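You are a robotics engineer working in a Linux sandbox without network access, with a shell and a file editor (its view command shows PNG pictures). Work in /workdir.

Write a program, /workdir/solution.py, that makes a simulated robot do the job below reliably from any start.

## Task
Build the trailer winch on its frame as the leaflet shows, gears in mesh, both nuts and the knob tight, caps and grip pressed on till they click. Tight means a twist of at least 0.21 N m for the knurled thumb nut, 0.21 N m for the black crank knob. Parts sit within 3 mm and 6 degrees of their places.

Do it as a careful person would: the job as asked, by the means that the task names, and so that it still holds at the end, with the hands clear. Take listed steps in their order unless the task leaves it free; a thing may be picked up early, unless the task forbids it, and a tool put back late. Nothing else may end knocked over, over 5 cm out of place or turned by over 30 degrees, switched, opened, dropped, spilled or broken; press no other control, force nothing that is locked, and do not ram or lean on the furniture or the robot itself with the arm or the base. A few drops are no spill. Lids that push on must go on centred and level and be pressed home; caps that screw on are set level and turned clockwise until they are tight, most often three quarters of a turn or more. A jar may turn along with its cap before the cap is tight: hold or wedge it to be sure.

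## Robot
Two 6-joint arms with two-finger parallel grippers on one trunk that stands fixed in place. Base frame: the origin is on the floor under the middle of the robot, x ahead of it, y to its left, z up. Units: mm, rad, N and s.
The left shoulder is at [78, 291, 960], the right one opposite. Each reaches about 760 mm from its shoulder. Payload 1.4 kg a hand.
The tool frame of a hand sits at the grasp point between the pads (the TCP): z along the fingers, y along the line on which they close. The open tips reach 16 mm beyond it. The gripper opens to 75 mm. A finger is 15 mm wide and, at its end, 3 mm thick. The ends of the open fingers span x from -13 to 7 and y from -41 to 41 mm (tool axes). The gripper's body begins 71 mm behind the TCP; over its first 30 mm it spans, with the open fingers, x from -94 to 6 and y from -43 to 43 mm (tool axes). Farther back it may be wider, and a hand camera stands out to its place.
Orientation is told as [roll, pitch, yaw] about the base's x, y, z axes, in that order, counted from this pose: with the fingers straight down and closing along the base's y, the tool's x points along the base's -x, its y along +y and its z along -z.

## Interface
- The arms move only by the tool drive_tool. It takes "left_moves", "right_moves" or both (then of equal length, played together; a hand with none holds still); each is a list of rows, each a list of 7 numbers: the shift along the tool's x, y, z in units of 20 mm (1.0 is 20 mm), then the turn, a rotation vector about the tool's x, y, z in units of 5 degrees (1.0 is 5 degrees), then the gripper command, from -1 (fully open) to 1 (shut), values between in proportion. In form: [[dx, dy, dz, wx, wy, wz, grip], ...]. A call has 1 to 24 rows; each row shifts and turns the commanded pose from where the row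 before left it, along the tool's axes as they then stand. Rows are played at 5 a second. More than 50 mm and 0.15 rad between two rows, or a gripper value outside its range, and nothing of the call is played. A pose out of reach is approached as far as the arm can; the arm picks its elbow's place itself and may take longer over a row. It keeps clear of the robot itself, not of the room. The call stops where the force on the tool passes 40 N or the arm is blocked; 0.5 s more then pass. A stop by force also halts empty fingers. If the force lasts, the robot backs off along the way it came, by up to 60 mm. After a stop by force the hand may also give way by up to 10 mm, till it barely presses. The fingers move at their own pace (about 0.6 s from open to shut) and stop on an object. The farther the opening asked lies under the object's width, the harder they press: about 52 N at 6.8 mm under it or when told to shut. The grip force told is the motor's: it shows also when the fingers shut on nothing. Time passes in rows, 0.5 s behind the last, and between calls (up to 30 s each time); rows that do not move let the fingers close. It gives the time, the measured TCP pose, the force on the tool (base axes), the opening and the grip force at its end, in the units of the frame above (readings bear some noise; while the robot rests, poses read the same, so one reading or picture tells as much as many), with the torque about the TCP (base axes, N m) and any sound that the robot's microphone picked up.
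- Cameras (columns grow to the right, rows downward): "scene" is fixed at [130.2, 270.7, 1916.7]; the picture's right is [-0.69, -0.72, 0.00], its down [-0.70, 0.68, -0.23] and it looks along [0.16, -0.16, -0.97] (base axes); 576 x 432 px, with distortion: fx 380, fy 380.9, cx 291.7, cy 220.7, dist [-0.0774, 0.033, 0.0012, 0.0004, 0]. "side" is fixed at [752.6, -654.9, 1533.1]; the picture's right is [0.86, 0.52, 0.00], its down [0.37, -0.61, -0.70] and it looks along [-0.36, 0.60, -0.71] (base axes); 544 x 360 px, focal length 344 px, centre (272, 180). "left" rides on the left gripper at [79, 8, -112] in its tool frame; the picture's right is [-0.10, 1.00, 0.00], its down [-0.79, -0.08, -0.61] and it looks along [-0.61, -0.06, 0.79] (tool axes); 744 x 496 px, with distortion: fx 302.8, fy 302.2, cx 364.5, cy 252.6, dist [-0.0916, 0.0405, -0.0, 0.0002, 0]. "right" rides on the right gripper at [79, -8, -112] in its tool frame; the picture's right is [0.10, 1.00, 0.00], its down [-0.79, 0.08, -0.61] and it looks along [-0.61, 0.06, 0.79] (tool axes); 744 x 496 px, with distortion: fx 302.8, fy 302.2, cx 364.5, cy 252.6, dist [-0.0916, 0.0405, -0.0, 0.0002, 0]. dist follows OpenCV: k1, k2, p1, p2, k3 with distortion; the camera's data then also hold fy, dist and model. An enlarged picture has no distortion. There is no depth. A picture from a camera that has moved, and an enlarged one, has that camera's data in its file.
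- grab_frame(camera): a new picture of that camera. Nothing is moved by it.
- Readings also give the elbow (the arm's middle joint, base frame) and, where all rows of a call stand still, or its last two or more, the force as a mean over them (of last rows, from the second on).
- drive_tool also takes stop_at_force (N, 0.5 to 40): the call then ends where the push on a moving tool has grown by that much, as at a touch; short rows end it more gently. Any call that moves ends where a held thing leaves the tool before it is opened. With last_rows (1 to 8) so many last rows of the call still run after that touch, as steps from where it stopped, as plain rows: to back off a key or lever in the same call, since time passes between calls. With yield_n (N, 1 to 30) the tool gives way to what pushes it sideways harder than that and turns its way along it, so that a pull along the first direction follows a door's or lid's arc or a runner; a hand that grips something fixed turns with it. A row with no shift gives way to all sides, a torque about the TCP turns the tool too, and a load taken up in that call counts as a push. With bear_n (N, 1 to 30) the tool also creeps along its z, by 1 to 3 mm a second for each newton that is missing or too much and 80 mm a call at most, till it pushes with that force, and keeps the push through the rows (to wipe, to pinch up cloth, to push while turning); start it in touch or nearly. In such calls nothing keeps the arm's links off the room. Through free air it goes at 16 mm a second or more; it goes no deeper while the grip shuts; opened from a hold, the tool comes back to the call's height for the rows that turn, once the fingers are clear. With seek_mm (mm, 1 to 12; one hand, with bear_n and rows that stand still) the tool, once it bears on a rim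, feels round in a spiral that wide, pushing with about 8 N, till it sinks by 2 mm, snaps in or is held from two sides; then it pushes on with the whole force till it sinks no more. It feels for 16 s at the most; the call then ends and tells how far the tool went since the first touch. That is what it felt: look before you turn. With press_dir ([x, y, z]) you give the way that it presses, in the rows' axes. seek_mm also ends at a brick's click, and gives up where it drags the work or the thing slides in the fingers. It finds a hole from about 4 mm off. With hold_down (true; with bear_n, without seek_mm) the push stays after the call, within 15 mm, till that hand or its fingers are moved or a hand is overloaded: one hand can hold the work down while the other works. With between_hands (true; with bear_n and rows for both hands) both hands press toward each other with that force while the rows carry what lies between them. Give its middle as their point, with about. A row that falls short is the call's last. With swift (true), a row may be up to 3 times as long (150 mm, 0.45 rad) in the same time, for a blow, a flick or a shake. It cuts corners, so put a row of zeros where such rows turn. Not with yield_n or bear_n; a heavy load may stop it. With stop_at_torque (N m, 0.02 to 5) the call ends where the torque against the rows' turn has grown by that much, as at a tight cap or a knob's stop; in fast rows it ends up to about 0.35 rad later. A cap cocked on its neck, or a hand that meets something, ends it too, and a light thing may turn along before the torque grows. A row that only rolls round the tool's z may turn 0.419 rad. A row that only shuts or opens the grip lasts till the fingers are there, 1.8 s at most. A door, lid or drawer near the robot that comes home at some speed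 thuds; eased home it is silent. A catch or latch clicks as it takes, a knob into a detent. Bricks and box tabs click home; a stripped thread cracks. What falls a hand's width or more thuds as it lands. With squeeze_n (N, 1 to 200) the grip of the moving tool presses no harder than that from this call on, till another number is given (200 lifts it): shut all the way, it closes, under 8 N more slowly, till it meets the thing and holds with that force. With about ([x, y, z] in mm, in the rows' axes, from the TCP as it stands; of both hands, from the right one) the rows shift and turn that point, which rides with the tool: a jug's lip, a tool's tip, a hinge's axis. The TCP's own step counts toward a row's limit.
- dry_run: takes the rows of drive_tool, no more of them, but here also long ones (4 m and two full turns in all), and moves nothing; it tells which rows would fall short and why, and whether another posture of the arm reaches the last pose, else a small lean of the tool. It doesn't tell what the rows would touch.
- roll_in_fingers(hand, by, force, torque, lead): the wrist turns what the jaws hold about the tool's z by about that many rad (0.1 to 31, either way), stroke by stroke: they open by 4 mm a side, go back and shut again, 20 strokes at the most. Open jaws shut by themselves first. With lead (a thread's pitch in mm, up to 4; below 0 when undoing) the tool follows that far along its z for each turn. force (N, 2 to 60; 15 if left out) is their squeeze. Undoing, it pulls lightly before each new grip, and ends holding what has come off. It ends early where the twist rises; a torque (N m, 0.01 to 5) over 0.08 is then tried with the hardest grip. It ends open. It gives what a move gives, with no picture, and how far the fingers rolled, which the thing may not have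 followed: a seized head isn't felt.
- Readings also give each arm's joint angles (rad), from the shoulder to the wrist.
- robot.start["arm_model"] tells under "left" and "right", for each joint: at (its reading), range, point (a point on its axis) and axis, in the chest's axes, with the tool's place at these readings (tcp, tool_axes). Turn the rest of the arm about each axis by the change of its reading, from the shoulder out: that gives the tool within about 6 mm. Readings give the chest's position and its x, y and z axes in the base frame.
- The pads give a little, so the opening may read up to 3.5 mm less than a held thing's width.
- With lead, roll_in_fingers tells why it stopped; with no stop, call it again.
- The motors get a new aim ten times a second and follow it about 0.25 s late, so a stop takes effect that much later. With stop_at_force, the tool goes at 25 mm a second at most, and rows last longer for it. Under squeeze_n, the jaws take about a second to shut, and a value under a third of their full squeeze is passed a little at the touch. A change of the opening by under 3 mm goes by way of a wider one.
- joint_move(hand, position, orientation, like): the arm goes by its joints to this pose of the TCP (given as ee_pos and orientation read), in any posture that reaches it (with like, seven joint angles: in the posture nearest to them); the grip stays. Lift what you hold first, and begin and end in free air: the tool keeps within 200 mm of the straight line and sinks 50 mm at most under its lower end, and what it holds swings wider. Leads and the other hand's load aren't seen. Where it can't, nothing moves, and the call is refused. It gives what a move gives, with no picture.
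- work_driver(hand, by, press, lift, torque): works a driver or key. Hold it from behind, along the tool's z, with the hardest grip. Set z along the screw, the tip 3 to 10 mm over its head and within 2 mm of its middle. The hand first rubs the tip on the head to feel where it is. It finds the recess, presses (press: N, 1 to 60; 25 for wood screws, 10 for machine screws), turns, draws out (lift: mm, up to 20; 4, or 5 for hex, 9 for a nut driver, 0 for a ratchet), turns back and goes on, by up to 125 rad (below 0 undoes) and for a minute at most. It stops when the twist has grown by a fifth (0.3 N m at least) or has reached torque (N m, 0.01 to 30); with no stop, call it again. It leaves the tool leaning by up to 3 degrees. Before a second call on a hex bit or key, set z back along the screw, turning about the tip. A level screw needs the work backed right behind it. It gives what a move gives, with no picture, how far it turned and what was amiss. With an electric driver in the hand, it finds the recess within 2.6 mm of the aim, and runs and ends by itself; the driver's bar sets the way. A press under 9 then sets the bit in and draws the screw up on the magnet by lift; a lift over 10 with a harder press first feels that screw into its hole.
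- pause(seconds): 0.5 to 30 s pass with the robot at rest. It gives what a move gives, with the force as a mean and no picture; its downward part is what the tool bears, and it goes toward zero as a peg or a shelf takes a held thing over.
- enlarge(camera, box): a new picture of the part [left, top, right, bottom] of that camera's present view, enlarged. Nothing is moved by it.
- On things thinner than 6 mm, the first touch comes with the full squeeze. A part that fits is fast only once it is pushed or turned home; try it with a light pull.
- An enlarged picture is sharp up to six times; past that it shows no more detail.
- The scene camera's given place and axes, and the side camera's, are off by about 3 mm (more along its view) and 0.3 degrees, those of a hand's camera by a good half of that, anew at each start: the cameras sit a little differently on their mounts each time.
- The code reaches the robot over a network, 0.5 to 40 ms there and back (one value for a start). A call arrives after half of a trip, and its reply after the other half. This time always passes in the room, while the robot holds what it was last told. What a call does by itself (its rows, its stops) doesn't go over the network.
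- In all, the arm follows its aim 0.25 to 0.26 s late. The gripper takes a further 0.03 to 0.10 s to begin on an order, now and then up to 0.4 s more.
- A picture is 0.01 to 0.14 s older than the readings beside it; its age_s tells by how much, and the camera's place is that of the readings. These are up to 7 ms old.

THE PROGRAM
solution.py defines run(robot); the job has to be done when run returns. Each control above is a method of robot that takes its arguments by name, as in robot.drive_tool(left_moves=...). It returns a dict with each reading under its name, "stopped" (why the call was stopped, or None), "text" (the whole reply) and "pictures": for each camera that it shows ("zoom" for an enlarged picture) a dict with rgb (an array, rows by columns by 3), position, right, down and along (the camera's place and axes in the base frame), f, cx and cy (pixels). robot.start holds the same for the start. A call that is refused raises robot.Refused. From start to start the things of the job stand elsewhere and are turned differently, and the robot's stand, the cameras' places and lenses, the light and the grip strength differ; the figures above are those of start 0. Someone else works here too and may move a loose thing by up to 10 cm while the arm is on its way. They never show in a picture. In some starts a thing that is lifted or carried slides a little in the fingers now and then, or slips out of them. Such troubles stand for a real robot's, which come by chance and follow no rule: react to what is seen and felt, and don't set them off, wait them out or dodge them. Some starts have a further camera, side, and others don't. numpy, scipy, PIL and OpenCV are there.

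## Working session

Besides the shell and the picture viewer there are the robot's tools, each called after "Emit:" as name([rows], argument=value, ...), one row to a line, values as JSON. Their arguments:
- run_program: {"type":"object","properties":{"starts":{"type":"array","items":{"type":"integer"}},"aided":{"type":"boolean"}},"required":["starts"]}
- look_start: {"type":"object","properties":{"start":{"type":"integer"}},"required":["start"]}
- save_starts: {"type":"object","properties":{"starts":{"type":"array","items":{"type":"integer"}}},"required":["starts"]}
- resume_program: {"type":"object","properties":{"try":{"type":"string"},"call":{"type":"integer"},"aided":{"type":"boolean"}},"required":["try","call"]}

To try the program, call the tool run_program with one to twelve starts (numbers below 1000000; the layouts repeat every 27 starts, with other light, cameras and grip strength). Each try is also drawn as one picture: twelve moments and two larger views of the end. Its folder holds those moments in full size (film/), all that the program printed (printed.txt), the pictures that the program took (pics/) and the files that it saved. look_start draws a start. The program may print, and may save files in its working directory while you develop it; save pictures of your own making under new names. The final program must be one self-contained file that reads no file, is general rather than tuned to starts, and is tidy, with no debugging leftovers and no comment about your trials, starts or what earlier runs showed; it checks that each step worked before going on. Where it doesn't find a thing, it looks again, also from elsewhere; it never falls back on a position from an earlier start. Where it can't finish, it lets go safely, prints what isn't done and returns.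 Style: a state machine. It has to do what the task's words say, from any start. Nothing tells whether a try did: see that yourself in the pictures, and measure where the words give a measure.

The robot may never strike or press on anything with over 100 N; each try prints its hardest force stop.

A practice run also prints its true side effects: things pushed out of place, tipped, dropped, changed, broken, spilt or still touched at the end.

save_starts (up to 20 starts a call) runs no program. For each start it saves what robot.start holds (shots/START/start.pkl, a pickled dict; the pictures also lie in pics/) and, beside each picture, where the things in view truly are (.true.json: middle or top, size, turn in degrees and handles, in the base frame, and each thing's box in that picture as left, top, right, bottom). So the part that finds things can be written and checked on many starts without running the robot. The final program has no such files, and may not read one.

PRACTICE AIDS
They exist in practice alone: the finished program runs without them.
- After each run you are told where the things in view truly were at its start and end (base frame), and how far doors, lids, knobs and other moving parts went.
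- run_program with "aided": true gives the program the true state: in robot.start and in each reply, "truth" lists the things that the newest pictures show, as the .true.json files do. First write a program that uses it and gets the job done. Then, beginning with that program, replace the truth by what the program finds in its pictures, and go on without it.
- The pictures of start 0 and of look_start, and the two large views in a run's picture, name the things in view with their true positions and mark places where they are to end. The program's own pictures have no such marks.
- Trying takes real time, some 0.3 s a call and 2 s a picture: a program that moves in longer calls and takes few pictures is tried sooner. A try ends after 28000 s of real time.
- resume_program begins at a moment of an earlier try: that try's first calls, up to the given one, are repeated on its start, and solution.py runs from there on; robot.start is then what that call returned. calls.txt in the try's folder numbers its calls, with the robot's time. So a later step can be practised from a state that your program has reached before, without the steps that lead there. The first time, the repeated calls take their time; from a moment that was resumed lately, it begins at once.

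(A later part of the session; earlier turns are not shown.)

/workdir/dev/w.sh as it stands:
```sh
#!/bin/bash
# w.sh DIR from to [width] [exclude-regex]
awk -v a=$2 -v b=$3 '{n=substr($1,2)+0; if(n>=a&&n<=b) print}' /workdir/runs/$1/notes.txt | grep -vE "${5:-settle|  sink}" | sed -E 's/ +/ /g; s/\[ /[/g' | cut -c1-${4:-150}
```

Emit:
run_program(starts=[10,11,12,13,14,15,16,18], aided=true)

```text
start 10: the program ran to its end; ended at 2305 s after 1266 calls; force stops 0; side effects: none; picture: runs/026_start10/film.png
truly, at the start (base frame, mm): nylon thrust washer middle [353.0, 233.0, 760.0], turned -85.0 degrees; nylon thrust washer middle [358.0, 177.0, 760.0], turned -85.0 degrees; geared strap drum middle [580.0, 263.0, 765.0], turned -15.0 degrees; drum cheek middle [585.0, 388.0, 746.0], turned -101.0 degrees; pinion shaft middle [596.0, -184.0, 809.0], turned -67.0 degrees; ratchet ring middle [329.0, 82.0, 745.0], turned 172.0 degrees; red pawl middle [340.0, -21.0, 745.0], turned 114.0 degrees; spacer tube middle [598.0, -34.0, 775.0], turned -147.0 degrees; spacer tube middle [321.0, -357.0, 775.0], turned -158.0 degrees; upper side plate middle [440.0, 341.0, 756.0], turned -88.0 degrees; bronze bush middle [317.0, 480.0, 746.0], turned 60.0 degrees; winch crank middle [424.0, -272.0, 765.0], turned -98.0 degrees; knurled thumb nut middle [316.0, -156.0, 747.0], turned -2.0 degrees; knurled thumb nut middle [591.0, -115.0, 747.0], turned 144.0 degrees; black crank knob middle [401.0, -404.0, 748.0], turned 135.0 degrees; yellow pawl cap middle [497.0, -175.0, 746.0], turned 26.0 degrees
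truly, at the end (base frame, mm): nylon thrust washer middle [470.0, 40.0, 831.0], turned -84.0 degrees; nylon thrust washer middle [470.0, 40.0, 765.0], turned -70.0 degrees; geared strap drum middle [470.0, 40.0, 792.0], turned -53.0 degrees; drum cheek middle [470.0, 40.0, 824.0], turned -145.0 degrees; pinion shaft middle [470.0, -23.0, 813.0], turned -95.0 degrees; ratchet ring middle [470.0, -22.0, 780.0], turned -155.0 degrees; red pawl middle [449.0, -49.0, 780.0], turned -87.0 degrees; spacer tube middle [470.0, 115.0, 799.0], turned -148.0 degrees; spacer tube middle [470.0, -95.0, 799.0], turned -97.0 degrees; upper side plate middle [470.0, 10.0, 836.0], turned -90.0 degrees; bronze bush middle [470.0, -23.0, 841.0], turned -68.0 degrees; winch crank middle [469.0, -81.0, 882.0], turned -91.0 degrees; knurled thumb nut middle [470.0, -95.0, 845.0], turned 50.0 degrees; knurled thumb nut middle [470.0, 115.0, 845.0], turned 123.0 degrees; black crank knob middle [470.0, -24.0, 876.0], turned 94.0 degrees; yellow pawl cap middle [450.0, -62.0, 791.0], turned 11.0 degrees
The winch is built.

start 11: the program ran to its end; ended at 2793 s after 1865 calls; force stops 0; side effects: none; picture: runs/026_start11/film.png
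truly, at the start (base frame, mm): nylon thrust washer middle [324.0, 428.0, 760.0], turned -82.0 degrees; nylon thrust washer middle [332.0, 373.0, 760.0], turned -82.0 degrees; geared strap drum middle [573.0, 366.0, 765.0], turned 95.0 degrees; drum cheek middle [372.0, 660.0, 746.0], turned -112.0 degrees; pinion shaft middle [486.0, -57.0, 809.0], turned -68.0 degrees; ratchet ring middle [464.0, 655.0, 745.0], turned -116.0 degrees; red pawl middle [520.0, -135.0, 745.0], turned -108.0 degrees; spacer tube middle [462.0, -163.0, 775.0], turned 28.0 degrees; spacer tube middle [397.0, -33.0, 775.0], turned -25.0 degrees; upper side plate middle [438.0, 448.0, 756.0], turned -95.0 degrees; bronze bush middle [349.0, 503.0, 746.0], turned -169.0 degrees; winch crank middle [313.0, 45.0, 765.0], turned -80.0 degrees; knurled thumb nut middle [328.0, 154.0, 747.0], turned 16.0 degrees; knurled thumb nut middle [320.0, 302.0, 747.0], turned 14.0 degrees; black crank knob middle [398.0, -257.0, 748.0], turned 30.0 degrees; yellow pawl cap middle [287.0, -182.0, 746.0], turned -141.0 degrees
truly, at the end (base frame, mm): nylon thrust washer middle [470.0, 190.0, 831.0], turned -128.0 degrees; nylon thrust washer middle [470.0, 190.0, 765.0], turned -72.0 degrees; geared strap drum middle [470.0, 190.0, 792.0], turned 75.0 degrees; drum cheek middle [470.0, 190.0, 824.0], turned -169.0 degrees; pinion shaft middle [470.0, 127.0, 813.0], turned -29.0 degrees; ratchet ring middle [470.0, 127.0, 780.0], turned 150.0 degrees; red pawl middle [449.0, 101.0, 780.0], turned -87.0 degrees; spacer tube middle [470.0, 55.0, 799.0], turned 44.0 degrees; spacer tube middle [470.0, 264.0, 799.0], turned 19.0 degrees; upper side plate middle [470.0, 160.0, 836.0], turned -90.0 degrees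; bronze bush middle [349.0, 503.0, 746.0], turned -169.0 degrees; winch crank middle [394.0, -30.0, 765.0], turned 122.0 degrees; knurled thumb nut middle [328.0, 154.0, 747.0], turned 16.0 degrees; knurled thumb nut middle [470.0, 128.0, 874.0], turned -70.0 degrees; black crank knob middle [398.0, -257.0, 748.0], turned 30.0 degrees; yellow pawl cap middle [450.0, 88.0, 791.0], turned 157.0 degrees
skipped bush the bush is nowhere to be seen
skipped nut the nut is not in sight
skipped nut the nut is not in sight
Stopped: the crank is not in sight. Not done: crank, knob, grip

start 12: the program ran to its end; ended at 2415 s after 1415 calls; force stops 0; side effects: none; picture: runs/026_start12/film.png
truly, at the start (base frame, mm): nylon thrust washer middle [371.0, 404.0, 760.0], turned -83.0 degrees; nylon thrust washer middle [379.0, 348.0, 760.0], turned -83.0 degrees; geared strap drum middle [390.0, 695.0, 765.0], turned -2.0 degrees; drum cheek middle [656.0, 499.0, 746.0], turned 2.0 degrees; pinion shaft middle [562.0, 9.0, 809.0], turned -99.0 degrees; ratchet ring middle [660.0, 626.0, 745.0], turned -169.0 degrees; red pawl middle [595.0, -100.0, 745.0], turned -76.0 degrees; spacer tube middle [609.0, -277.0, 775.0], turned 177.0 degrees; spacer tube middle [499.0, -183.0, 775.0], turned -35.0 degrees; upper side plate middle [471.0, 488.0, 756.0], turned -91.0 degrees; bronze bush middle [376.0, 265.0, 746.0], turned 4.0 degrees; winch crank middle [624.0, 211.0, 765.0], turned 95.0 degrees; knurled thumb nut middle [432.0, -14.0, 747.0], turned -117.0 degrees; knurled thumb nut middle [675.0, 73.0, 747.0], turned 113.0 degrees; black crank knob middle [543.0, -307.0, 748.0], turned -25.0 degrees; yellow pawl cap middle [466.0, -143.0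, 746.0], turned 18.0 degrees
truly, at the end (base frame, mm): nylon thrust washer middle [520.0, 240.0, 831.0], turned -159.0 degrees; nylon thrust washer middle [520.0, 240.0, 765.0], turned -143.0 degrees; geared strap drum middle [520.0, 240.0, 792.0], turned -54.0 degrees; drum cheek middle [520.0, 240.0, 824.0], turned -12.0 degrees; pinion shaft middle [520.0, 177.0, 813.0], turned -91.0 degrees; ratchet ring middle [520.0, 177.0, 780.0], turned 90.0 degrees; red pawl middle [499.0, 151.0, 780.0], turned -87.0 degrees; spacer tube middle [520.0, 105.0, 799.0], turned -139.0 degrees; spacer tube middle [520.0, 315.0, 799.0], turned 11.0 degrees; upper side plate middle [520.0, 210.0, 836.0], turned -90.0 degrees; bronze bush middle [520.0, 177.0, 840.0], turned 2.0 degrees; winch crank middle [520.0, 119.0, 879.0], turned -91.0 degrees; knurled thumb nut middle [520.0, 105.0, 845.0], turned -125.0 degrees; knurled thumb nut middle [520.0, 315.0, 845.0], turned 59.0 degrees; black crank knob middle [519.0, 163.0, 877.0], turned 155.0 degrees; yellow pawl cap middle [500.0, 138.0, 791.0], turned 47.0 degrees
skipped knob the knob is nowhere to be seen
The winch is built.

start 13: the program ran to its end; ended at 2175 s after 1176 calls; force stops 0; side effects: none; picture: runs/026_start13/film.png
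truly, at the start (base frame, mm): nylon thrust washer middle [373.0, 355.0, 760.0], turned -101.0 degrees; nylon thrust washer middle [362.0, 300.0, 760.0], turned -101.0 degrees; geared strap drum middle [574.0, 225.0, 765.0], turned 68.0 degrees; drum cheek middle [690.0, 396.0, 746.0], turned -163.0 degrees; pinion shaft middle [545.0, -133.0, 809.0], turned -114.0 degrees; ratchet ring middle [353.0, 584.0, 745.0], turned -168.0 degrees; red pawl middle [383.0, -393.0, 745.0], turned 71.0 degrees; spacer tube middle [639.0, -183.0, 775.0], turned -128.0 degrees; spacer tube middle [472.0, -273.0, 775.0], turned -82.0 degrees; upper side plate middle [454.0, 408.0, 756.0], turned -86.0 degrees; bronze bush middle [354.0, 448.0, 746.0], turned -101.0 degrees; winch crank middle [302.0, -399.0, 765.0], turned -75.0 degrees; knurled thumb nut middle [568.0, -334.0, 747.0], turned 106.0 degrees; knurled thumb nut middle [372.0, 163.0, 747.0], turned -55.0 degrees; black crank knob middle [477.0, -215.0, 748.0], turned 55.0 degrees; yellow pawl cap middle [568.0, -406.0, 746.0], turned 42.0 degrees
truly, at the end (base frame, mm): nylon thrust washer middle [470.0, 90.0, 831.0], turned -130.0 degrees; nylon thrust washer middle [470.0, 90.0, 765.0], turned -156.0 degrees; geared strap drum middle [470.0, 90.0, 792.0], turned 66.0 degrees; drum cheek middle [470.0, 90.0, 824.0], turned 158.0 degrees; pinion shaft middle [470.0, 27.0, 813.0], turned -100.0 degrees; ratchet ring middle [470.0, 27.0, 780.0], turned 79.0 degrees; red pawl middle [449.0, 1.0, 780.0], turned -87.0 degrees; spacer tube middle [470.0, 165.0, 799.0], turned -98.0 degrees; spacer tube middle [470.0, -45.0, 799.0], turned -73.0 degrees; upper side plate middle [470.0, 60.0, 836.0], turned -90.0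 degrees; bronze bush middle [470.0, 27.0, 841.0], turned -158.0 degrees; winch crank middle [468.0, -31.0, 882.0], turned -92.0 degrees; knurled thumb nut middle [470.0, 165.0, 845.0], turned 114.0 degrees; knurled thumb nut middle [470.0, -45.0, 845.0], turned -109.0 degrees; black crank knob middle [470.0, 26.0, 876.0], turned 33.0 degrees; yellow pawl cap middle [450.0, -12.0, 791.0], turned 102.0 degrees
The winch is built.

start 14: the program ran to its end; ended at 2252 s after 1277 calls; force stops 0; side effects: none; picture: runs/026_start14/film.png
truly, at the start (base frame, mm): nylon thrust washer middle [388.0, 433.0, 760.0], turned -100.0 degrees; nylon thrust washer middle [379.0, 378.0, 760.0], turned -100.0 degrees; geared strap drum middle [619.0, 370.0, 765.0], turned -162.0 degrees; drum cheek middle [605.0, 619.0, 746.0], turned 122.0 degrees; pinion shaft middle [602.0, -65.0, 809.0], turned -58.0 degrees; ratchet ring middle [727.0, 489.0, 745.0], turned -158.0 degrees; red pawl middle [413.0, -64.0, 745.0], turned -41.0 degrees; spacer tube middle [678.0, -250.0, 775.0], turned 125.0 degrees; spacer tube middle [456.0, -190.0, 775.0], turned -4.0 degrees; upper side plate middle [478.0, 409.0, 756.0], turned -91.0 degrees; bronze bush middle [366.0, 236.0, 746.0], turned -93.0 degrees; winch crank middle [644.0, 126.0, 765.0], turned -122.0 degrees; knurled thumb nut middle [557.0, -189.0, 747.0], turned -41.0 degrees; knurled thumb nut middle [563.0, -132.0, 747.0], turned 76.0 degrees; black crank knob middle [538.0, -388.0, 748.0], turned -162.0 degrees; yellow pawl cap middle [482.0, -130.0, 746.0], turned -39.0 degrees
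truly, at the end (base frame, mm): nylon thrust washer middle [520.0, 140.0, 831.0], turned -125.0 degrees; nylon thrust washer middle [520.0, 140.0, 765.0], turned -142.0 degrees; geared strap drum middle [520.0, 140.0, 792.0], turned 157.0 degrees; drum cheek middle [520.0, 140.0, 824.0], turned 97.0 degrees; pinion shaft middle [520.0, 77.0, 813.0], turned -105.0 degrees; ratchet ring middle [520.0, 77.0, 780.0], turned 75.0 degrees; red pawl middle [500.0, 51.0, 780.0], turned -88.0 degrees; spacer tube middle [520.0, 5.0, 799.0], turned 156.0 degrees; spacer tube middle [520.0, 215.0, 799.0], turned 34.0 degrees; upper side plate middle [520.0, 110.0, 836.0], turned -90.0 degrees; bronze bush middle [520.0, 77.0, 841.0], turned -90.0 degrees; winch crank middle [514.0, 19.0, 882.0], turned -97.0 degrees; knurled thumb nut middle [520.0, 5.0, 845.0], turned -50.0 degrees; knurled thumb nut middle [520.0, 215.0, 845.0], turned 54.0 degrees; black crank knob middle [520.0, 76.0, 876.0], turned -130.0 degrees; yellow pawl cap middle [500.0, 38.0, 791.0], turned 25.0 degrees
The winch is built.

start 15: the program ran to its end; ended at 2268 s after 1249 calls; force stops 0; side effects: none; picture: runs/026_start15/film.png
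truly, at the start (base frame, mm): nylon thrust washer middle [368.0, 279.0, 760.0], turned -75.0 degrees; nylon thrust washer middle [382.0, 225.0, 760.0], turned -75.0 degrees; geared strap drum middle [606.0, 314.0, 765.0], turned 162.0 degrees; drum cheek middle [668.0, 501.0, 746.0], turned 23.0 degrees; pinion shaft middle [655.0, -85.0, 809.0], turned -117.0 degrees; ratchet ring middle [491.0, 600.0, 745.0], turned -164.0 degrees; red pawl middle [543.0, -225.0, 745.0], turned 171.0 degrees; spacer tube middle [484.0, -138.0, 775.0], turned 93.0 degrees; spacer tube middle [472.0, -374.0, 775.0], turned -111.0 degrees; upper side plate middle [482.0, 392.0, 756.0], turned -94.0 degrees; bronze bush middle [405.0, 434.0, 746.0], turned -127.0 degrees; winch crank middle [664.0, -320.0, 765.0], turned -172.0 degrees; knurled thumb nut middle [419.0, 57.0, 747.0], turned -44.0 degrees; knurled thumb nut middle [472.0, -244.0, 747.0], turned -153.0 degrees; black crank knob middle [363.0, 12.0, 748.0], turned 87.0 degrees; yellow pawl cap middle [609.0, -181.0, 746.0], turned 40.0 degrees
truly, at the end (base frame, mm): nylon thrust washer middle [520.0, 90.0, 831.0], turned -88.0 degrees; nylon thrust washer middle [520.0, 90.0, 765.0], turned -59.0 degrees; geared strap drum middle [520.0, 90.0, 792.0], turned 149.0 degrees; drum cheek middle [520.0, 90.0, 824.0], turned -48.0 degrees; pinion shaft middle [520.0, 27.0, 813.0], turned -39.0 degrees; ratchet ring middle [520.0, 28.0, 780.0], turned 81.0 degrees; red pawl middle [500.0, 1.0, 780.0], turned -87.0 degrees; spacer tube middle [520.0, 165.0, 799.0], turned 122.0 degrees; spacer tube middle [520.0, -45.0, 799.0], turned -65.0 degrees; upper side plate middle [520.0, 60.0, 836.0], turned -90.0 degrees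; bronze bush middle [520.0, 27.0, 841.0], turned 158.0 degrees; winch crank middle [520.0, -31.0, 882.0], turned -91.0 degrees; knurled thumb nut middle [520.0, -45.0, 845.0], turned 34.0 degrees; knurled thumb nut middle [520.0, 165.0, 845.0], turned -165.0 degrees; black crank knob middle [520.0, 26.0, 876.0], turned 108.0 degrees; yellow pawl cap middle [500.0, -12.0, 791.0], turned 69.0 degrees
The winch is built.

start 16: the program ran to its end; ended at 2374 s after 1296 calls; force stops 0; side effects: none; picture: runs/026_start16/film.png
truly, at the start (base frame, mm): nylon thrust washer middle [333.0, 277.0, 760.0], turned -83.0 degrees; nylon thrust washer middle [339.0, 222.0, 760.0], turned -83.0 degrees; geared strap drum middle [575.0, 305.0, 765.0], turned 99.0 degrees; drum cheek middle [566.0, 541.0, 746.0], turned 44.0 degrees; pinion shaft middle [500.0, -155.0, 809.0], turned -90.0 degrees; ratchet ring middle [323.0, 518.0, 745.0], turned 168.0 degrees; red pawl middle [585.0, -104.0, 745.0], turned -147.0 degrees; spacer tube middle [353.0, -51.0, 775.0], turned -161.0 degrees; spacer tube middle [699.0, -181.0, 775.0], turned 161.0 degrees; upper side plate middle [427.0, 372.0, 756.0], turned -90.0 degrees; bronze bush middle [321.0, 429.0, 746.0], turned -174.0 degrees; winch crank middle [409.0, -280.0, 765.0], turned 33.0 degrees; knurled thumb nut middle [591.0, 19.0, 747.0], turned -66.0 degrees; knurled thumb nut middle [601.0, -50.0, 747.0], turned 69.0 degrees; black crank knob middle [596.0, -214.0, 748.0], turned 105.0 degrees; yellow pawl cap middle [403.0, -175.0, 746.0], turned 116.0 degrees
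truly, at the end (base frame, mm): nylon thrust washer middle [470.0, 90.0, 831.0], turned -54.0 degrees; geared strap drum middle [470.0, 90.0, 792.0], turned 91.0 degrees; drum cheek middle [470.0, 90.0, 824.0], turned -13.0 degrees; pinion shaft middle [470.0, 27.0, 813.0], turned -94.0 degrees; red pawl middle [449.0, 1.0, 780.0], turned -87.0 degrees; spacer tube middle [470.0, 165.0, 799.0], turned -132.0 degrees; spacer tube middle [470.0, -45.0, 799.0], turned 139.0 degrees; upper side plate middle [470.0, 60.0, 836.0], turned -90.0 degrees; bronze bush middle [470.0, 27.0, 841.0], turned 90.0 degrees; winch crank middle [471.0, -31.0, 882.0], turned -90.0 degrees; knurled thumb nut middle [470.0, 165.0, 845.0], turned -118.0 degrees; knurled thumb nut middle [470.0, -45.0, 845.0], turned 32.0 degrees; black crank knob middle [470.0, 26.0, 876.0], turned 61.0 degrees; yellow pawl cap middle [450.0, -12.0, 791.0], turned 40.0 degrees; blue axle cap middle [470.0, 90.0, 845.0], turned -93.0 degrees; crank grip middle [471.0, -89.0, 900.0], turned -16.0 degrees
The winch is built.

start 18: the program ran to its end; ended at 2454 s after 1279 calls; force stops 0; side effects: none; picture: runs/026_start18/film.png
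truly, at the start (base frame, mm): nylon thrust washer middle [404.0, 343.0, 760.0], turned -108.0 degrees; nylon thrust washer middle [387.0, 289.0, 760.0], turned -108.0 degrees; geared strap drum middle [600.0, 296.0, 765.0], turned -100.0 degrees; drum cheek middle [511.0, 635.0, 746.0], turned 51.0 degrees; pinion shaft middle [470.0, -75.0, 809.0], turned -101.0 degrees; ratchet ring middle [419.0, 192.0, 745.0], turned -48.0 degrees; red pawl middle [537.0, -192.0, 745.0], turned 112.0 degrees; spacer tube middle [631.0, -144.0, 775.0], turned 126.0 degrees; spacer tube middle [390.0, -104.0, 775.0], turned 1.0 degrees; upper side plate middle [485.0, 415.0, 756.0], turned -90.0 degrees; bronze bush middle [374.0, 600.0, 746.0], turned -92.0 degrees; winch crank middle [785.0, -110.0, 765.0], turned 156.0 degrees; knurled thumb nut middle [386.0, -331.0, 747.0], turned -3.0 degrees; knurled thumb nut middle [641.0, -40.0, 747.0], turned -36.0 degrees; black crank knob middle [765.0, -232.0, 748.0], turned -37.0 degrees; yellow pawl cap middle [591.0, -177.0, 746.0], turned -123.0 degrees
truly, at the end (base frame, mm): geared strap drum middle [520.0, 140.0, 792.0], turned -106.0 degrees; drum cheek middle [520.0, 140.0, 824.0], turned 4.0 degrees; pinion shaft middle [520.0, 77.0, 813.0], turned -101.0 degrees; ratchet ring middle [520.0, 77.0, 780.0], turned -43.0 degrees; red pawl middle [500.0, 51.0, 780.0], turned -88.0 degrees; spacer tube middle [520.0, 5.0, 799.0], turned 141.0 degrees; spacer tube middle [520.0, 215.0, 799.0], turned 36.0 degrees; upper side plate middle [520.0, 110.0, 836.0], turned -90.0 degrees; bronze bush middle [520.0, 77.0, 841.0], turned -158.0 degrees; winch crank middle [512.0, 19.0, 882.0], turned -97.0 degrees; knurled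 thumb nut middle [520.0, 5.0, 845.0], turned -25.0 degrees; knurled thumb nut middle [520.0, 215.0, 845.0], turned -25.0 degrees; black crank knob middle [519.0, 76.0, 876.0], turned -68.0 degrees; blue axle cap middle [520.0, 140.0, 845.0], turned 131.0 degrees; crank grip middle [505.0, -38.0, 900.0], turned -164.0 degrees; winged lock nut middle [45.0, 805.0, 751.0], turned 0.0 degrees
The winch is built.
```

```bash
cd /workdir; for d in runs/026_*; do echo $d; grep -E "MISHAP|SKIPPED" $d/notes.txt | cut -c1-170 | head -30; done
```

```text
runs/026_start10
[917 1642] MISHAP Lost('the crank is not in sight') 
runs/026_start11
[596 926] MISHAP Lost('the bush is not in its place') 
[636 984] MISHAP Lost('the bush is nowhere to be seen') 
[673 1031] MISHAP Lost('the bush is not in sight') 
[713 1089] MISHAP Lost('the bush is nowhere to be seen') 
[750 1138] MISHAP Lost('the bush is not in sight') 
[790 1200] MISHAP Lost('the bush is nowhere to be seen') 
[827 1260] MISHAP Lost('the bush is nowhere to be seen') 
[864 1319] MISHAP Lost('the bush is nowhere to be seen') 
[901 1380] MISHAP Lost('the bush is nowhere to be seen') 
[938 1436] MISHAP Lost('the bush is nowhere to be seen') 
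[938 1436] SKIPPED bush
[962 1466] MISHAP Lost('the nut is not in sight') 
[988 1500] MISHAP Lost('the nut is not in sight') 
[1014 1535] MISHAP Lost('the nut is not in sight') 
[1040 1569] MISHAP Lost('the nut is not in sight') 
[1067 1607] MISHAP Lost('the nut is not in sight') 
[1094 1641] MISHAP Lost('the nut is not in sight') 
[1120 1674] MISHAP Lost('the nut is not in sight') 
[1146 1708] MISHAP Lost('the nut is not in sight') 
[1172 1740] MISHAP Lost('the nut is not in sight') 
[1200 1777] MISHAP Lost('the nut is not in sight') 
[1200 1777] SKIPPED nut
[1225 1806] MISHAP Lost('the nut is not in sight') 
[1251 1840] MISHAP Lost('the nut is not in sight') 
[1277 1876] MISHAP Lost('the nut is not in sight') 
[1303 1912] MISHAP Lost('the nut is not in sight') 
[1330 1950] MISHAP Lost('the nut is not in sight') 
[1357 1988] MISHAP Lost('the nut is not in sight') 
[1383 2022] MISHAP Lost('the nut is not in sight') 
[1409 2059] MISHAP Lost('the nut is not in sight') 
runs/026_start12
[998 1774] MISHAP Lost('the knob is not in its place') 
[1038 1837] MISHAP Lost('the knob is nowhere to be seen') 
[1075 1892] MISHAP Lost('the knob is nowhere to be seen') 
[1112 1948] MISHAP Lost('the knob is nowhere to be seen') 
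[1149 2006] MISHAP Lost('the knob is nowhere to be seen') 
[1186 2064] MISHAP Lost('the knob is nowhere to be seen') 
[1223 2123] MISHAP Lost('the knob is nowhere to be seen') 
[1260 2178] MISHAP Lost('the knob is nowhere to be seen') 
[1297 2233] MISHAP Lost('the knob is nowhere to be seen') 
[1334 2291] MISHAP Lost('the knob is nowhere to be seen') 
[1334 2291] SKIPPED knob
runs/026_start13
[79 131] MISHAP Lost('the drum is not in sight') 
runs/026_start14
[71 117] MISHAP Lost('the washer has slipped out') 
[92 149] MISHAP Lost('the drum has slipped out') 
runs/026_start15
runs/026_start16
[957 1705] MISHAP Lost('the crank is not in sight') 
[1010 1779] MISHAP Stopped("something is in the hand's way") 
runs/026_start18
```

```bash
cd /workdir; grep -E "find (bush|nut|knob)" runs/026_*/notes.txt | awk -F: '{if(c[$1]++<3)print}' | cut -c10-100; dev/w.sh 026_start11 555 600 140 | head -50; echo; dev/w.sh 026_start12 905 1000 150 "settle|  sink|route"
```

```text
start10/notes.txt:[17 7] find knob [0.54 0.11]
start10/notes.txt:[17 7] find bush [0.66]
start10/notes.txt:[17 7] find nut [0.54 0.45 0.22]
start11/notes.txt:[15 9] find knob [0.55 0.1 ]
start11/notes.txt:[15 9] find bush [0.5  0.45 0.17 0.07]
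start11/notes.txt:[15 9] find nut [0.56 0.21 0.29]
start12/notes.txt:[15 9] find knob [0.5  0.08]
start12/notes.txt:[15 9] find bush [0.65 0.38 0.27]
start12/notes.txt:[15 9] find nut [0.55 0.59]
start13/notes.txt:[18 7] find knob [0.4]
start13/notes.txt:[18 7] find bush [0.67]
start13/notes.txt:[18 7] find nut [0.61]
start14/notes.txt:[15 8] find knob [0.5]
start14/notes.txt:[15 8] find bush [0.62 0.38 0.32]
start14/notes.txt:[15 8] find nut [0.51 0.51]
start15/notes.txt:[16 7] find knob [0.62]
start15/notes.txt:[16 7] find bush [0.63 0.31]
start15/notes.txt:[16 7] find nut [0.62]
start16/notes.txt:[15 9] find knob [0.6 0.1]
start16/notes.txt:[15 9] find bush [0.6  0.53 0.46 0.13]
start16/notes.txt:[15 9] find nut [0.61 0.58 0.18]
start18/notes.txt:[16 10] find knob [0.56 0.09]
start18/notes.txt:[16 10] find bush [0.64 0.38]
start18/notes.txt:[16 10] find nut [0.55 0.5 ]
[556 858] wiggled [4.16 -0.13 35.87 0.17 -1.62 -0.15] [-0.3 -0.3 4.7] 28.8
[559 865] wiggled [3.92 0.34 35.89 0.12 -1.84 0.17] [0.8 -0.9 4.5] 28.8
[562 872] wiggled [3.68 0.61 36.01 0.11 -1.78 -0.06] [1. -0.7 3.5] 28.8
[565 874] fit ['frame'] 68 sup 0.22 odd 3.9 [-0.22 -0.35 0.12 0.46 0.17 -0.12] 
[565 874] fit ['shaft'] 194 sup 0.34 odd 13.3 [-0.97 -0.49 -1.12 -0.81 -2.28 1.22] 
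[565 874] fit ['shaft'] 194 sup 0.35 odd 2.5 [-0.99 -0.47 -0.93 -0.96 -3.56 1.79] wide
[565 874] fit ['bush'] 133 sup 0.18 odd 16.3 [-0.22 -2.31 -0.97 0.02 0.29 0.73] 
[565 874] fit ['bush'] 133 sup 0.20 odd 1.9 [-0.3 -2.29 -1.81 0.44 0.45 2.33] wide
[565 874] fit ['bush'] 138 sup 0.21 odd 1.3 [-0.41 -0.02 -2.47 -0.13 -0.11 -0.04] 
[565 874] TRUTH bush err [125.26 -382.01 134.07] yaw 0.0 [349.0, 503.0, 746.0] [740.0, 753.0] lean 2.1
[565 874] TRUTH shaft err [3.16 -6.3 0.09] yaw -1.7 [470.0, 127.0, 813.0] [748.0, 879.0] lean 0.4
[566 874] fit ['shaft'] 127 sup 0.31 odd 2.1 [0.44 0.37 -0.07 -0.01 0.56 -0.38] 
[566 874] fit ['shaft'] 127 sup 0.31 odd 0.5 [0.42 0.41 0.06 -0.05 0.89 -0.79] wide
[566 874] fit ['bush'] 237 sup 0.20 odd 2.9 [-0.24 -0.03 -0.3 -1.23 1.32 0.25] 
[566 874] fit ['bush'] 237 sup 0.23 odd 1.8 [0.25 0.51 -2.88 3.23 0.77 -1.25] wide
[566 874] TRUTH bush err [124.72 -382.22 134.35] yaw 0.0 [349.0, 503.0, 746.0] [740.0, 753.0] lean 2.1
[566 874] TRUTH shaft err [3.21 -6.26 0.09] yaw -1.5 [470.0, 127.0, 813.0] [748.0, 879.0] lean 0.5
[566 874] off [-0.07 -0.2 -4.04 -0.25 1.74 1.01] sd [0.25 0.57 0.22]
[568 880] lowered [4.38 0.37 33.02 0.07 -1.76 -0.05] [0.3 -1.4 12.2] 28.8
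[570 883] wiggled [4.4 -0.12 34.01 0.17 -1.58 -0.13] [-0.1 0.3 3.9] 28.8
[573 890] wiggled [4.31 0.2 34.06 0.19 -2.09 0.09] [0.6 -0.5 3.6] 28.8
[576 897] wiggled [4.48 0.31 33.96 0.07 -1.87 -0.05] [-1.3 0.8 3.6] 28.8
[579 899] fit ['frame'] 75 sup 0.24 odd 2.3 [-0.15 -0.04 0.1 0.33 0.13 -0.08] 
[579 899] fit ['shaft'] 182 sup 0.34 odd 7.0 [0.44 -0.24 -0.82 -0.76 -1.37 0.36] 
[579 899] fit ['shaft'] 182 sup 0.34 odd 1.2 [0.48 -0.25 -1.07 -0.73 -2.71 0.83] wide
[579 899] fit ['bush'] 138 sup 0.20 odd 2.9 [0.34 -0.27 -1.71 1.07 -0.17 0.92] 
[579 899] fit ['bush'] 138 sup 0.22 odd 3.5 [0.12 -0.27 -4.47 1.77 -0.04 1.55] wide
[579 899] TRUTH bush err [124.13 -382.24 131.4 ] yaw 0.0 [349.0, 503.0, 746.0] [740.0, 753.0] lean 0.4
[579 899] TRUTH shaft err [3.1 -6.23 0.05] yaw -2.0 [470.0, 127.0, 813.0] [748.0, 879.0] lean 0.4
[580 899] fit ['shaft'] 108 sup 0.36 odd 1.3 [-0.39 -0.15 -0.3 0.13 0.75 0.03] 
[580 899] fit ['shaft'] 108 sup 0.36 odd 0.3 [-0.42 -0.14 -0.36 0.13 1.04 -0.31] wide
[580 899] fit ['bush'] 234 sup 0.18 odd 1.0 [0.31 -0.15 0.58 -0.51 0.29 -0.64] 
[580 899] fit ['bush'] 234 sup 0.25 odd 1.6 [0.07 0.54 -2. 4.69 0.53 -1.06] wide
[580 899] fit ['bush'] 226 sup 0.24 odd 0.1 [0.02 0.02 -0.26 0.12 0.13 -0.35] 
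[580 899] TRUTH bush err [123.42 -381.36 132.79] yaw 0.0 [349.0, 503.0, 746.0] [740.0, 753.0] lean 4.8
[580 899] TRUTH shaft err [3.07 -6.26 0.06] yaw -1.9 [470.0, 127.0, 813.0] [748.0, 879.0] lean 0.4
[580 899] off [-1.73 0.05 -5.55 -0.01 4.6 1.94] sd [0.74 0.23 0.63]
[582 905] lowered [3.99 -0.79 34.14 0.13 -1.94 -0.17] [-3.2 0.8 11.9] 28.8
[584 908] wiggled [3.75 -1.11 35.43 0.18 -1.72 -0.15] [-2.8 1.1 1.6] 28.8
[587 915] wiggled [4.19 -0.84 35.64 0.23 -1.77 -0.25] [-2. 1.1 3.4] 28.8
[590 922] wiggled [3.85 0.49 35.26 0.08 -1.95 -0.08] [-2.7 1.1 2.3] 28.8
[592 925] CHECKPOINT inspect bush
[594 926] fit ['bush'] 160 sup 0.05 odd 1.5 [-0.14 -0.82 0.11 -0.33 0.13 0.02] 
[594 926] fit ['bush'] 160 sup 0.15 odd 5.9 [0. 15.16 -18.47 1.3 3.54 -0.51] wide
[594 926] TRUTH bush err [124.22 -382.18 94.05] yaw 0.0 [349.0, 503.0, 746.0] [740.0, 753.0] lean 0.4
[595 926] fit ['bush'] 131 sup 0.00 odd 6.3 [0.36 -1.75 0.37 -0.22 0.17 0.24] 
[595 926] fit ['bush'] 131 sup 0.19 odd 10.0 [-2.53 32.88 -11.22 0.31 -0.81 -2.74] wide
[595 926] TRUTH bush err [124.22 -382.18 94.05] yaw 0.0 [349.0, 503.0, 746.0] [740.0, 753.0] lean 0.4
[595 926] CHECK bush[np.False_, np.False_] [0. 0. 0. -0. -0. -0.08] [-0.4 0.2 -1.5] 38.6
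[596 926] fit ['bush'] 129 sup 0.11 odd 11.8 [0.57 -6.14 0.59 -2.87 -0.08 0.46] 

[905 1633] fit ['frame'] 344 sup 0.51 odd 6.5 [-1.04 -1.21 -1.64 -0.14 0. 0.04] 
[905 1633] fit ['crank'] 206 sup 0.48 odd 2.3 [0.09 -0.28 0.03 -0.24 0.32 0. ] 
[905 1633] fit ['crank'] 206 sup 0.47 odd 0.2 [0.3 0.43 -0.64 0.54 -0.65 -0.24] wide
[905 1633] TRUTH crank err [-0.83 -1.89 0.64] yaw 0.3 [520.0, 119.0, 918.0] [892.0, 944.0] lean 1.5
[905 1633] TRUTH shaft err [1.14 -2.14 -0.06] yaw 0.3 [520.0, 177.0, 813.0] [748.0, 879.0] lean 0.4
[905 1633] off [1.34 -3.34 16.18 -1.01 0.35 0.02] sd [0.41 0.51 0.54]
[908 1636] fit ['shaft'] 194 sup 0.38 odd 2.3 [0.73 0.69 0.54 -0.93 -0.34 -0.16] 
[908 1636] fit ['shaft'] 194 sup 0.38 odd 2.9 [0.98 0.7 -1.06 -0.31 -5.96 1.41] wide
[908 1636] fit ['crank'] 647 sup 0.48 odd 24.9 [-2.19 -0.6 2.8 0.78 0.21 0.14] 
[908 1636] fit ['crank'] 647 sup 0.48 odd 4.4 [-2.21 -0.62 3.57 0.68 0.47 0.08] wide
[908 1636] TRUTH crank err [2.96 -0.4 -0.3 ] yaw 0.4 [521.0, 118.0, 907.0] [881.0, 933.0] lean 1.0
[908 1636] TRUTH shaft err [1.08 -2.03 0.01] yaw 0.2 [520.0, 177.0, 813.0] [748.0, 879.0] lean 0.3
[909 1636] fit ['frame'] 354 sup 0.51 odd 28.9 [-2.07 1.21 -0.12 -0.37 -0.29 -0.17] 
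[909 1636] fit ['crank'] 211 sup 0.47 odd 1.0 [0.08 -0.06 -0.11 -0.26 0.03 -0.03] 
[909 1636] fit ['crank'] 211 sup 0.46 odd 0.6 [0.3 0.67 -1.21 0.72 -1.12 -0.35] wide
[909 1636] TRUTH crank err [1.8 -1.12 0.15] yaw 0.3 [521.0, 118.0, 907.0] [881.0, 934.0] lean 1.1
[909 1636] TRUTH shaft err [1.06 -1.99 -0.01] yaw 0.2 [520.0, 177.0, 813.0] [748.0, 879.0] lean 0.3
[909 1636] off [2.11 0.62 4.03 -0.8 -0.23 0.07] sd [0.28 0.34 0.27]
[914 1651] lined up [0.44 0.98 24.6 0.84 0.08 -0.09] [-1.9 0.9 -2.7] 21.4
[915 1652] sunk [-0.35 -0.59 16.02 -0.2 0.25 -0.13] [-1.6 1.6 -3. ] 21.4
[917 1653] fit ['shaft'] 171 sup 0.38 odd 4.8 [0.37 -0.5 -0.14 -0.25 -0.25 -0.2 ] 
[917 1653] fit ['shaft'] 171 sup 0.38 odd 1.1 [0.38 -0.5 -0.49 -0.55 -0.42 -0.16] wide
[917 1653] fit ['crank'] 637 sup 0.46 odd 17.6 [0.18 1.06 1.88 0.43 -0.15 -0.04] 
[917 1653] fit ['crank'] 637 sup 0.47 odd 0.8 [0.25 1.14 1.05 0.78 -0.22 0.11] wide
[917 1653] TRUTH crank err [1.47 -1.49 -0.67] yaw 0.1 [520.0, 121.0, 900.0] [875.0, 925.0] lean 0.6
[917 1653] TRUTH shaft err [1.05 -2. -0.06] yaw 0.2 [520.0, 177.0, 813.0] [748.0, 879.0] lean 0.3
[918 1653] fit ['frame'] 369 sup 0.52 odd 1.6 [-0.21 -0.29 -0.2 -0.24 0.01 0.01] 
[918 1653] fit ['crank'] 202 sup 0.46 odd 0.8 [0.03 -0.06 -0.09 -0.24 0. 0.01] 
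[918 1653] fit ['crank'] 202 sup 0.45 odd 1.1 [-0.15 0.56 -0.96 0.78 1.58 0.42] wide
[918 1653] TRUTH crank err [1.4 -1.46 -0.56] yaw -0.0 [520.0, 121.0, 900.0] [874.0, 925.0] lean 0.7
[918 1653] TRUTH shaft err [1.03 -1.98 -0.05] yaw 0.2 [520.0, 177.0, 813.0] [748.0, 879.0] lean 0.3
[918 1653] off [-0.7 -0.21 -3.28 -0.39 0.17 -0.21] sd [0.26 0.31 0.25]
[918 1653] drop 0.0
[919 1655] lowered [0.05 0.21 0.25 -0. 0.2 0.13] [2.7 -0.5 -2.2] 21.4
[921 1658] CHECKPOINT inspect crank
[923 1659] fit ['crank'] 364 sup 0.45 odd 13.1 [1.01 0.24 2.74 -1.52 -0.91 0.2 ] 
[923 1659] fit ['crank'] 364 sup 0.54 odd 8.6 [0.6 -2.33 4.8 -5.31 -0.24 0.17] wide
[923 1659] fit ['crank'] 368 sup 0.54 odd 1.2 [-0.03 -0.27 0.01 -0.22 0.31 0.04] 
[923 1659] TRUTH crank err [1.24 -2.11 -0.59] yaw 0.1 [520.0, 119.0, 879.0] [849.0, 909.0] lean 5.4
[924 1659] fit ['crank'] 664 sup 0.42 odd 8.8 [0.22 0.5 0.14 0.55 -0.05 -0.81] 
[924 1659] fit ['crank'] 664 sup 0.42 odd 0.6 [0.21 0.5 0.25 0.54 -0.04 -0.83] wide
[924 1659] TRUTH crank err [1.1 -1.8 -0.34] yaw 0.2 [520.0, 119.0, 879.0] [849.0, 909.0] lean 4.8
[924 1659] CHECK crank[np.True_, np.True_] [-0.14 -0.22 0.5 0.59 4.72 0.01] [-0.8 -0.2 -1.7] 31.7
[924 1659] CHECKPOINT tick_off crank
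[924 1659] CHECKPOINT choose knob
[924 1659] CHECKPOINT fetch knob
[924 1659] plan knob take 0.0 put 0.4 direct 3.7
[924 1659] -> right tilt 10 cost 2.9 False heading 3 45 [544.48 -310.05 740.03] [400. 0. 740.]
[927 1673] fit ['knob'] 345 sup 0.39 odd 4.6 [0.89 -0.08 -2.34 0.43 -0.7 0.73] 
[927 1673] fit ['knob'] 345 sup 0.39 odd 2.3 [0.9 -0.08 -2.43 0.53 -0.77 0.8 ] wide
[927 1673] TRUTH knob err [1.22 -2.58 -0.01] yaw 0.1 [543.0, -307.0, 748.0] [740.0, 756.0] lean 0.0
[930 1677] fit ['knob'] 339 sup 0.40 odd 34.8 [1.89 0.29 -1.49 0.7 0.2 -0.16] 
[930 1677] fit ['knob'] 339 sup 0.40 odd 3.7 [1.91 0.29 -1.46 0.69 0.16 -0.13] wide
[930 1677] fit ['knob'] 339 sup 0.40 odd 1.3 [0.03 0.02 -0.87 0.69 0.07 0.01] 
[930 1677] TRUTH knob err [0.77 -0.69 0.4 ] yaw 0.2 [543.0, -307.0, 748.0] [740.0, 756.0] lean 0.0
[934 1686] take err [1.43 0.5 0.78]
[935 1687] width 31.9 of 33 [0.97 0.8 0.45]
[938 1690] fit ['knob'] 296 sup 0.45 odd 0.9 [-0.15 0.37 0.13 0.03 -0.79 0.37] 
[938 1690] fit ['knob'] 296 sup 0.45 odd 0.1 [-0.14 0.37 0.14 0.03 -0.85 0.4 ] wide
[938 1690] TRUTH knob err [0.74 -0.43 0.77] yaw 0.6 [542.0, -306.0, 770.0] [762.0, 778.0] lean 0.3
[938 1690] CHECKPOINT pass_on knob
[938 1690] make way left 2 of 23
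[943 1698] fit ['frame'] 155 sup 0.39 odd 8.3 [0.93 1.69 0.68 0.03 0.03 -0.09] 
[943 1698] fit ['block'] 99 sup 0.50 odd 6.5 [1.15 0.58 1.37 -0.54 0.3 -0.2 ] 
[943 1698] fit ['stand'] 88 sup 0.36 odd 0.5 [0.45 0.13 -0.52 -0.1 -0.32 -0.01] 
[944 1698] fit ['knob'] 300 sup 0.40 odd 0.4 [0.01 0. -0.51 0.41 -0.19 0.23] 
[944 1698] fit ['knob'] 300 sup 0.40 odd 0.1 [0.01 -0.01 -0.61 0.4 -0.27 0.28] wide
[944 1698] TRUTH knob err [0.15 -2.65 1.18] yaw -0.1 [397.0, 2.0, 768.0] [760.0, 776.0] lean 0.9
[950 1704] CHECKPOINT fetch knob
[950 1704] plan knob take 0.0 put 0.4 direct 0.4
[950 1704] -> left tilt 0 cost 0.4 True heading -45 90 [398.18 -1.9 740. ] [521.33 174.89 867.94]
[950 1704] make way right 9 of 29
[956 1719] fit ['knob'] 337 sup 0.36 odd 3.2 [1.33 -1.07 -2.26 0.08 0.09 0.27] 
[956 1719] fit ['knob'] 337 sup 0.36 odd 1.6 [1.34 -1.07 -2.34 0.12 0.05 0.29] wide
[956 1719] TRUTH knob err [-0.55 -2.37 -0.08] yaw -0.1 [399.0, 2.0, 748.0] [740.0, 756.0] lean 0.0
[959 1722] fit ['knob'] 337 sup 0.36 odd 55.4 [2.26 -0.27 -0.99 0.16 0.69 -0.25] 
[959 1722] fit ['knob'] 337 sup 0.37 odd 3.2 [2.32 -0.31 -1.14 0.03 0.59 -0.36] wide
[959 1722] fit ['knob'] 339 sup 0.37 odd 0.4 [0.03 0. -0.55 0.01 0.37 0.02] 
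[959 1722] TRUTH knob err [0.89 -0.48 0.17] yaw 0.5 [399.0, 2.0, 748.0] [740.0, 756.0] lean 0.0
[963 1728] take err [3.92 0.47 1.85]
[964 1730] width 31.7 of 33 [5.61 0.78 2.79]
[967 1733] fit ['knob'] 302 sup 0.36 odd 1.8 [0.01 0.39 -0.69 0.55 -1.12 0.6 ] 
[967 1733] fit ['knob'] 302 sup 0.37 odd 0.4 [0.02 0.46 -1.09 1.29 -1.28 0.77] wide
[967 1733] TRUTH knob err [0.37 -0.61 1.38] yaw 0.7 [398.0, 5.0, 769.0] [761.0, 777.0] lean 1.0
[967 1733] CHECKPOINT fit knob
[973 1741] vantage right moves 0.51
[977 1747] fit ['frame'] 273 sup 0.63 odd 2.9 [-0.81 0.77 0.03 -0.21 0.12 -0.11] 
[977 1747] fit ['shaft'] 17 sup 0.21 odd 1.2 [0.37 0.01 1.46 -0.16 0.59 -0.03] 
[977 1747] fit ['shaft'] 17 sup 0.34 odd 8.3 [0.23 -3.98 -2.67 -2.7 -0.43 -0.19] wide
[977 1747] fit ['shaft'] 32 sup 0.23 odd 0.3 [0.12 -0.09 -0.93 -0.25 -0.82 -0.36] 
[977 1747] fit ['knob'] 311 sup 0.34 odd 1.3 [0.06 0.06 -0.74 0.56 -0.52 0.35] 
[977 1747] fit ['knob'] 311 sup 0.34 odd 0.4 [0.09 0.07 -1.19 0.99 -0.85 0.6 ] wide
[977 1747] TRUTH knob err [0.52 -1.79 1.47] yaw 0.9 [519.0, 178.0, 900.0] [892.0, 909.0] lean 1.2
[977 1747] TRUTH shaft err [0.67 -4.33 -0.12] yaw 0.3 [520.0, 177.0, 813.0] [748.0, 879.0] lean 2.0
[977 1747] off [-3.69 -5.4 15.51 0.35 -2.07 -0.5 ] sd [0.58 0.47 0.55]
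[980 1750] fit ['frame'] 76 sup 0.54 odd 1.9 [0.26 -1.48 -0.29 -0. -0.38 -0.1 ] 
[980 1750] fit ['shaft'] 38 sup 0.17 odd 1.4 [-0.3 -0.32 -0.52 -0.87 -0.04 0.16] 
[980 1750] fit ['shaft'] 38 sup 0.12 odd 1.4 [-0.22 -0.7 -2.92 -1.22 -0.27 -0.01] wide
[980 1750] fit ['knob'] 299 sup 0.47 odd 1.8 [-0.39 -0.38 2.51 -0.38 -0.13 0.15] 
[980 1750] fit ['knob'] 299 sup 0.47 odd 0.9 [-0.38 -0.38 2.7 -0.4 -0.18 0.16] wide
[980 1750] TRUTH knob err [0.47 -3.63 0.59] yaw 0.1 [519.0, 172.0, 890.0] [881.0, 899.0] lean 2.3
[980 1750] TRUTH shaft err [0.72 -4.33 -0.1 ] yaw 0.3 [520.0, 177.0, 813.0] [748.0, 879.0] lean 2.0
[981 1750] fit ['frame'] 223 sup 0.63 odd 0.8 [-0.25 -0.02 0.1 -0.04 -0.07 0.09] 
[981 1750] fit ['knob'] 306 sup 0.37 odd 1.2 [0.04 0.04 -0.85 0.55 -0.21 0.12] 
[981 1750] fit ['knob'] 306 sup 0.37 odd 0.3 [0.07 0.04 -1.24 0.8 -0.62 0.32] wide
[981 1750] TRUTH knob err [0.3 -3.93 0.78] yaw 0.1 [519.0, 172.0, 890.0] [881.0, 899.0] lean 2.2
[981 1750] TRUTH shaft err [0.73 -4.34 -0.1 ] yaw 0.3 [520.0, 177.0, 813.0] [748.0, 879.0] lean 2.0
[981 1750] off [2.31 0.23 5.1 -0.23 0.02 -0.26] sd [0.37 0.43 0.33]
[985 1763] lined up [-0.27 0.95 11.76 0.44 0.26 0.16] [3.6 -1.4 -0.1] 31.7
[988 1766] sunk [0.24 0.4 9.71 0.24 0.07 0.05] [-2.4 -0.4 2.7] 31.7
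[989 1767] nudged [1.53 -0.39 9.78 -0.09 -0.16 -0.07] [-0.9 0.5 2.3] 31.7
[991 1768] fit ['frame'] 97 sup 0.54 odd 0.8 [-0.21 -0.26 -0.03 -0.06 -0.2 -0.04] 
[991 1768] fit ['shaft'] 20 sup 0.20 odd 0.1 [-0.07 -0.01 -2.1 -0. -0.04 -0.05] 
[991 1768] fit ['shaft'] 20 sup 0.20 odd 0.1 [-0.08 -0.04 -2.25 -0.04 -0.01 0. ] wide
[991 1768] fit ['knob'] 299 sup 0.48 odd 10.7 [-0.59 0.9 0.23 -0.21 -0.19 -0.19] 
[991 1768] fit ['knob'] 299 sup 0.48 odd 0.7 [-0.6 0.9 0.37 -0.21 -0.19 -0.2 ] wide
[991 1768] TRUTH knob err [0.79 -1.71 0.16] yaw 0.2 [519.0, 171.0, 886.0] [877.0, 895.0] lean 2.0
[991 1768] TRUTH shaft err [0.75 -4.33 -0.1 ] yaw 0.3 [520.0, 177.0, 813.0] [748.0, 879.0] lean 2.0
[992 1768] fit ['frame'] 216 sup 0.64 odd 4.6 [0.49 -0.12 0.76 -0.03 0.13 0.12] 
[992 1768] fit ['knob'] 306 sup 0.37 odd 0.8 [0.03 0.03 -0.61 0.54 -0.14 0.07] 
[992 1768] fit ['knob'] 306 sup 0.37 odd 0.2 [0.04 0.04 -0.91 0.83 -0.39 0.24] wide
[992 1768] TRUTH knob err [1.05 -1.9 0.51] yaw 0.2 [519.0, 171.0, 886.0] [877.0, 895.0] lean 1.9
[992 1768] TRUTH shaft err [0.72 -4.34 -0.1 ] yaw 0.3 [520.0, 177.0, 813.0] [748.0, 879.0] lean 2.0
[992 1768] off [1.17 0.19 0.79 -0. -0.15 -0.14] sd [0.38 0.41 0.31]
[994 1772] CHECKPOINT inspect knob
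[996 1774] fit ['knob'] 337 sup 0.07 odd 10.5 [-1.82 1.17 1.78 0.61 0.72 -2.21] 
[996 1774] fit ['knob'] 337 sup 0.11 odd 4.3 [0.72 -4.02 4.69 -2.21 2.09 -2.82] wide
[996 1774] TRUTH knob err [1.73 4.43 -5.24] yaw -5.8 [519.0, 166.0, 881.0] [860.0, 901.0] lean 2.0
[997 1774] fit ['knob'] 340 sup 0.10 odd 9.3 [1.23 1.59 -0.31 -0.74 -2.41 0.69] 
[997 1774] fit ['knob'] 340 sup 0.11 odd 2.8 [0.99 2.73 -0.55 0.84 -4.03 -1.11] wide
[997 1774] TRUTH knob err [1.73 4.43 -5.24] yaw -5.8 [519.0, 166.0, 881.0] [860.0, 901.0] lean 2.0
[997 1774] CHECK knob[np.False_, np.False_] [0. 0. 0. 0. 0. -0.14] [-2.7 1.6 -1.7] 41.8
[998 1774] fit ['knob'] 341 sup 0.11 odd 3.4 [1.03 2.75 -1.49 1.07 -3.42 -0.13] 
[998 1774] fit ['knob'] 340 sup 0.11 odd 3.6 [1.18 -3.04 -0.23 0.45 -0.26 -1.27] 
[998 1774] fit ['knob'] 338 sup 0.10 odd 5.8 [-0.05 -0.54 -0.06 1.17 11.51 -4.41] 
[998 1774] fit ['knob'] 340 sup 0.11 odd 3.6 [1.18 -3.04 -0.23 0.45 -0.26 -1.27] 
[998 1774] fit ['knob'] 340 sup 0.15 odd 12.6 [1.29 -2.12 -3.15 -6.4 -2.34 -3.86] wide
[998 1774] MISHAP Lost('the knob is not in its place') 
[998 1774] CHECKPOINT recover knob
```

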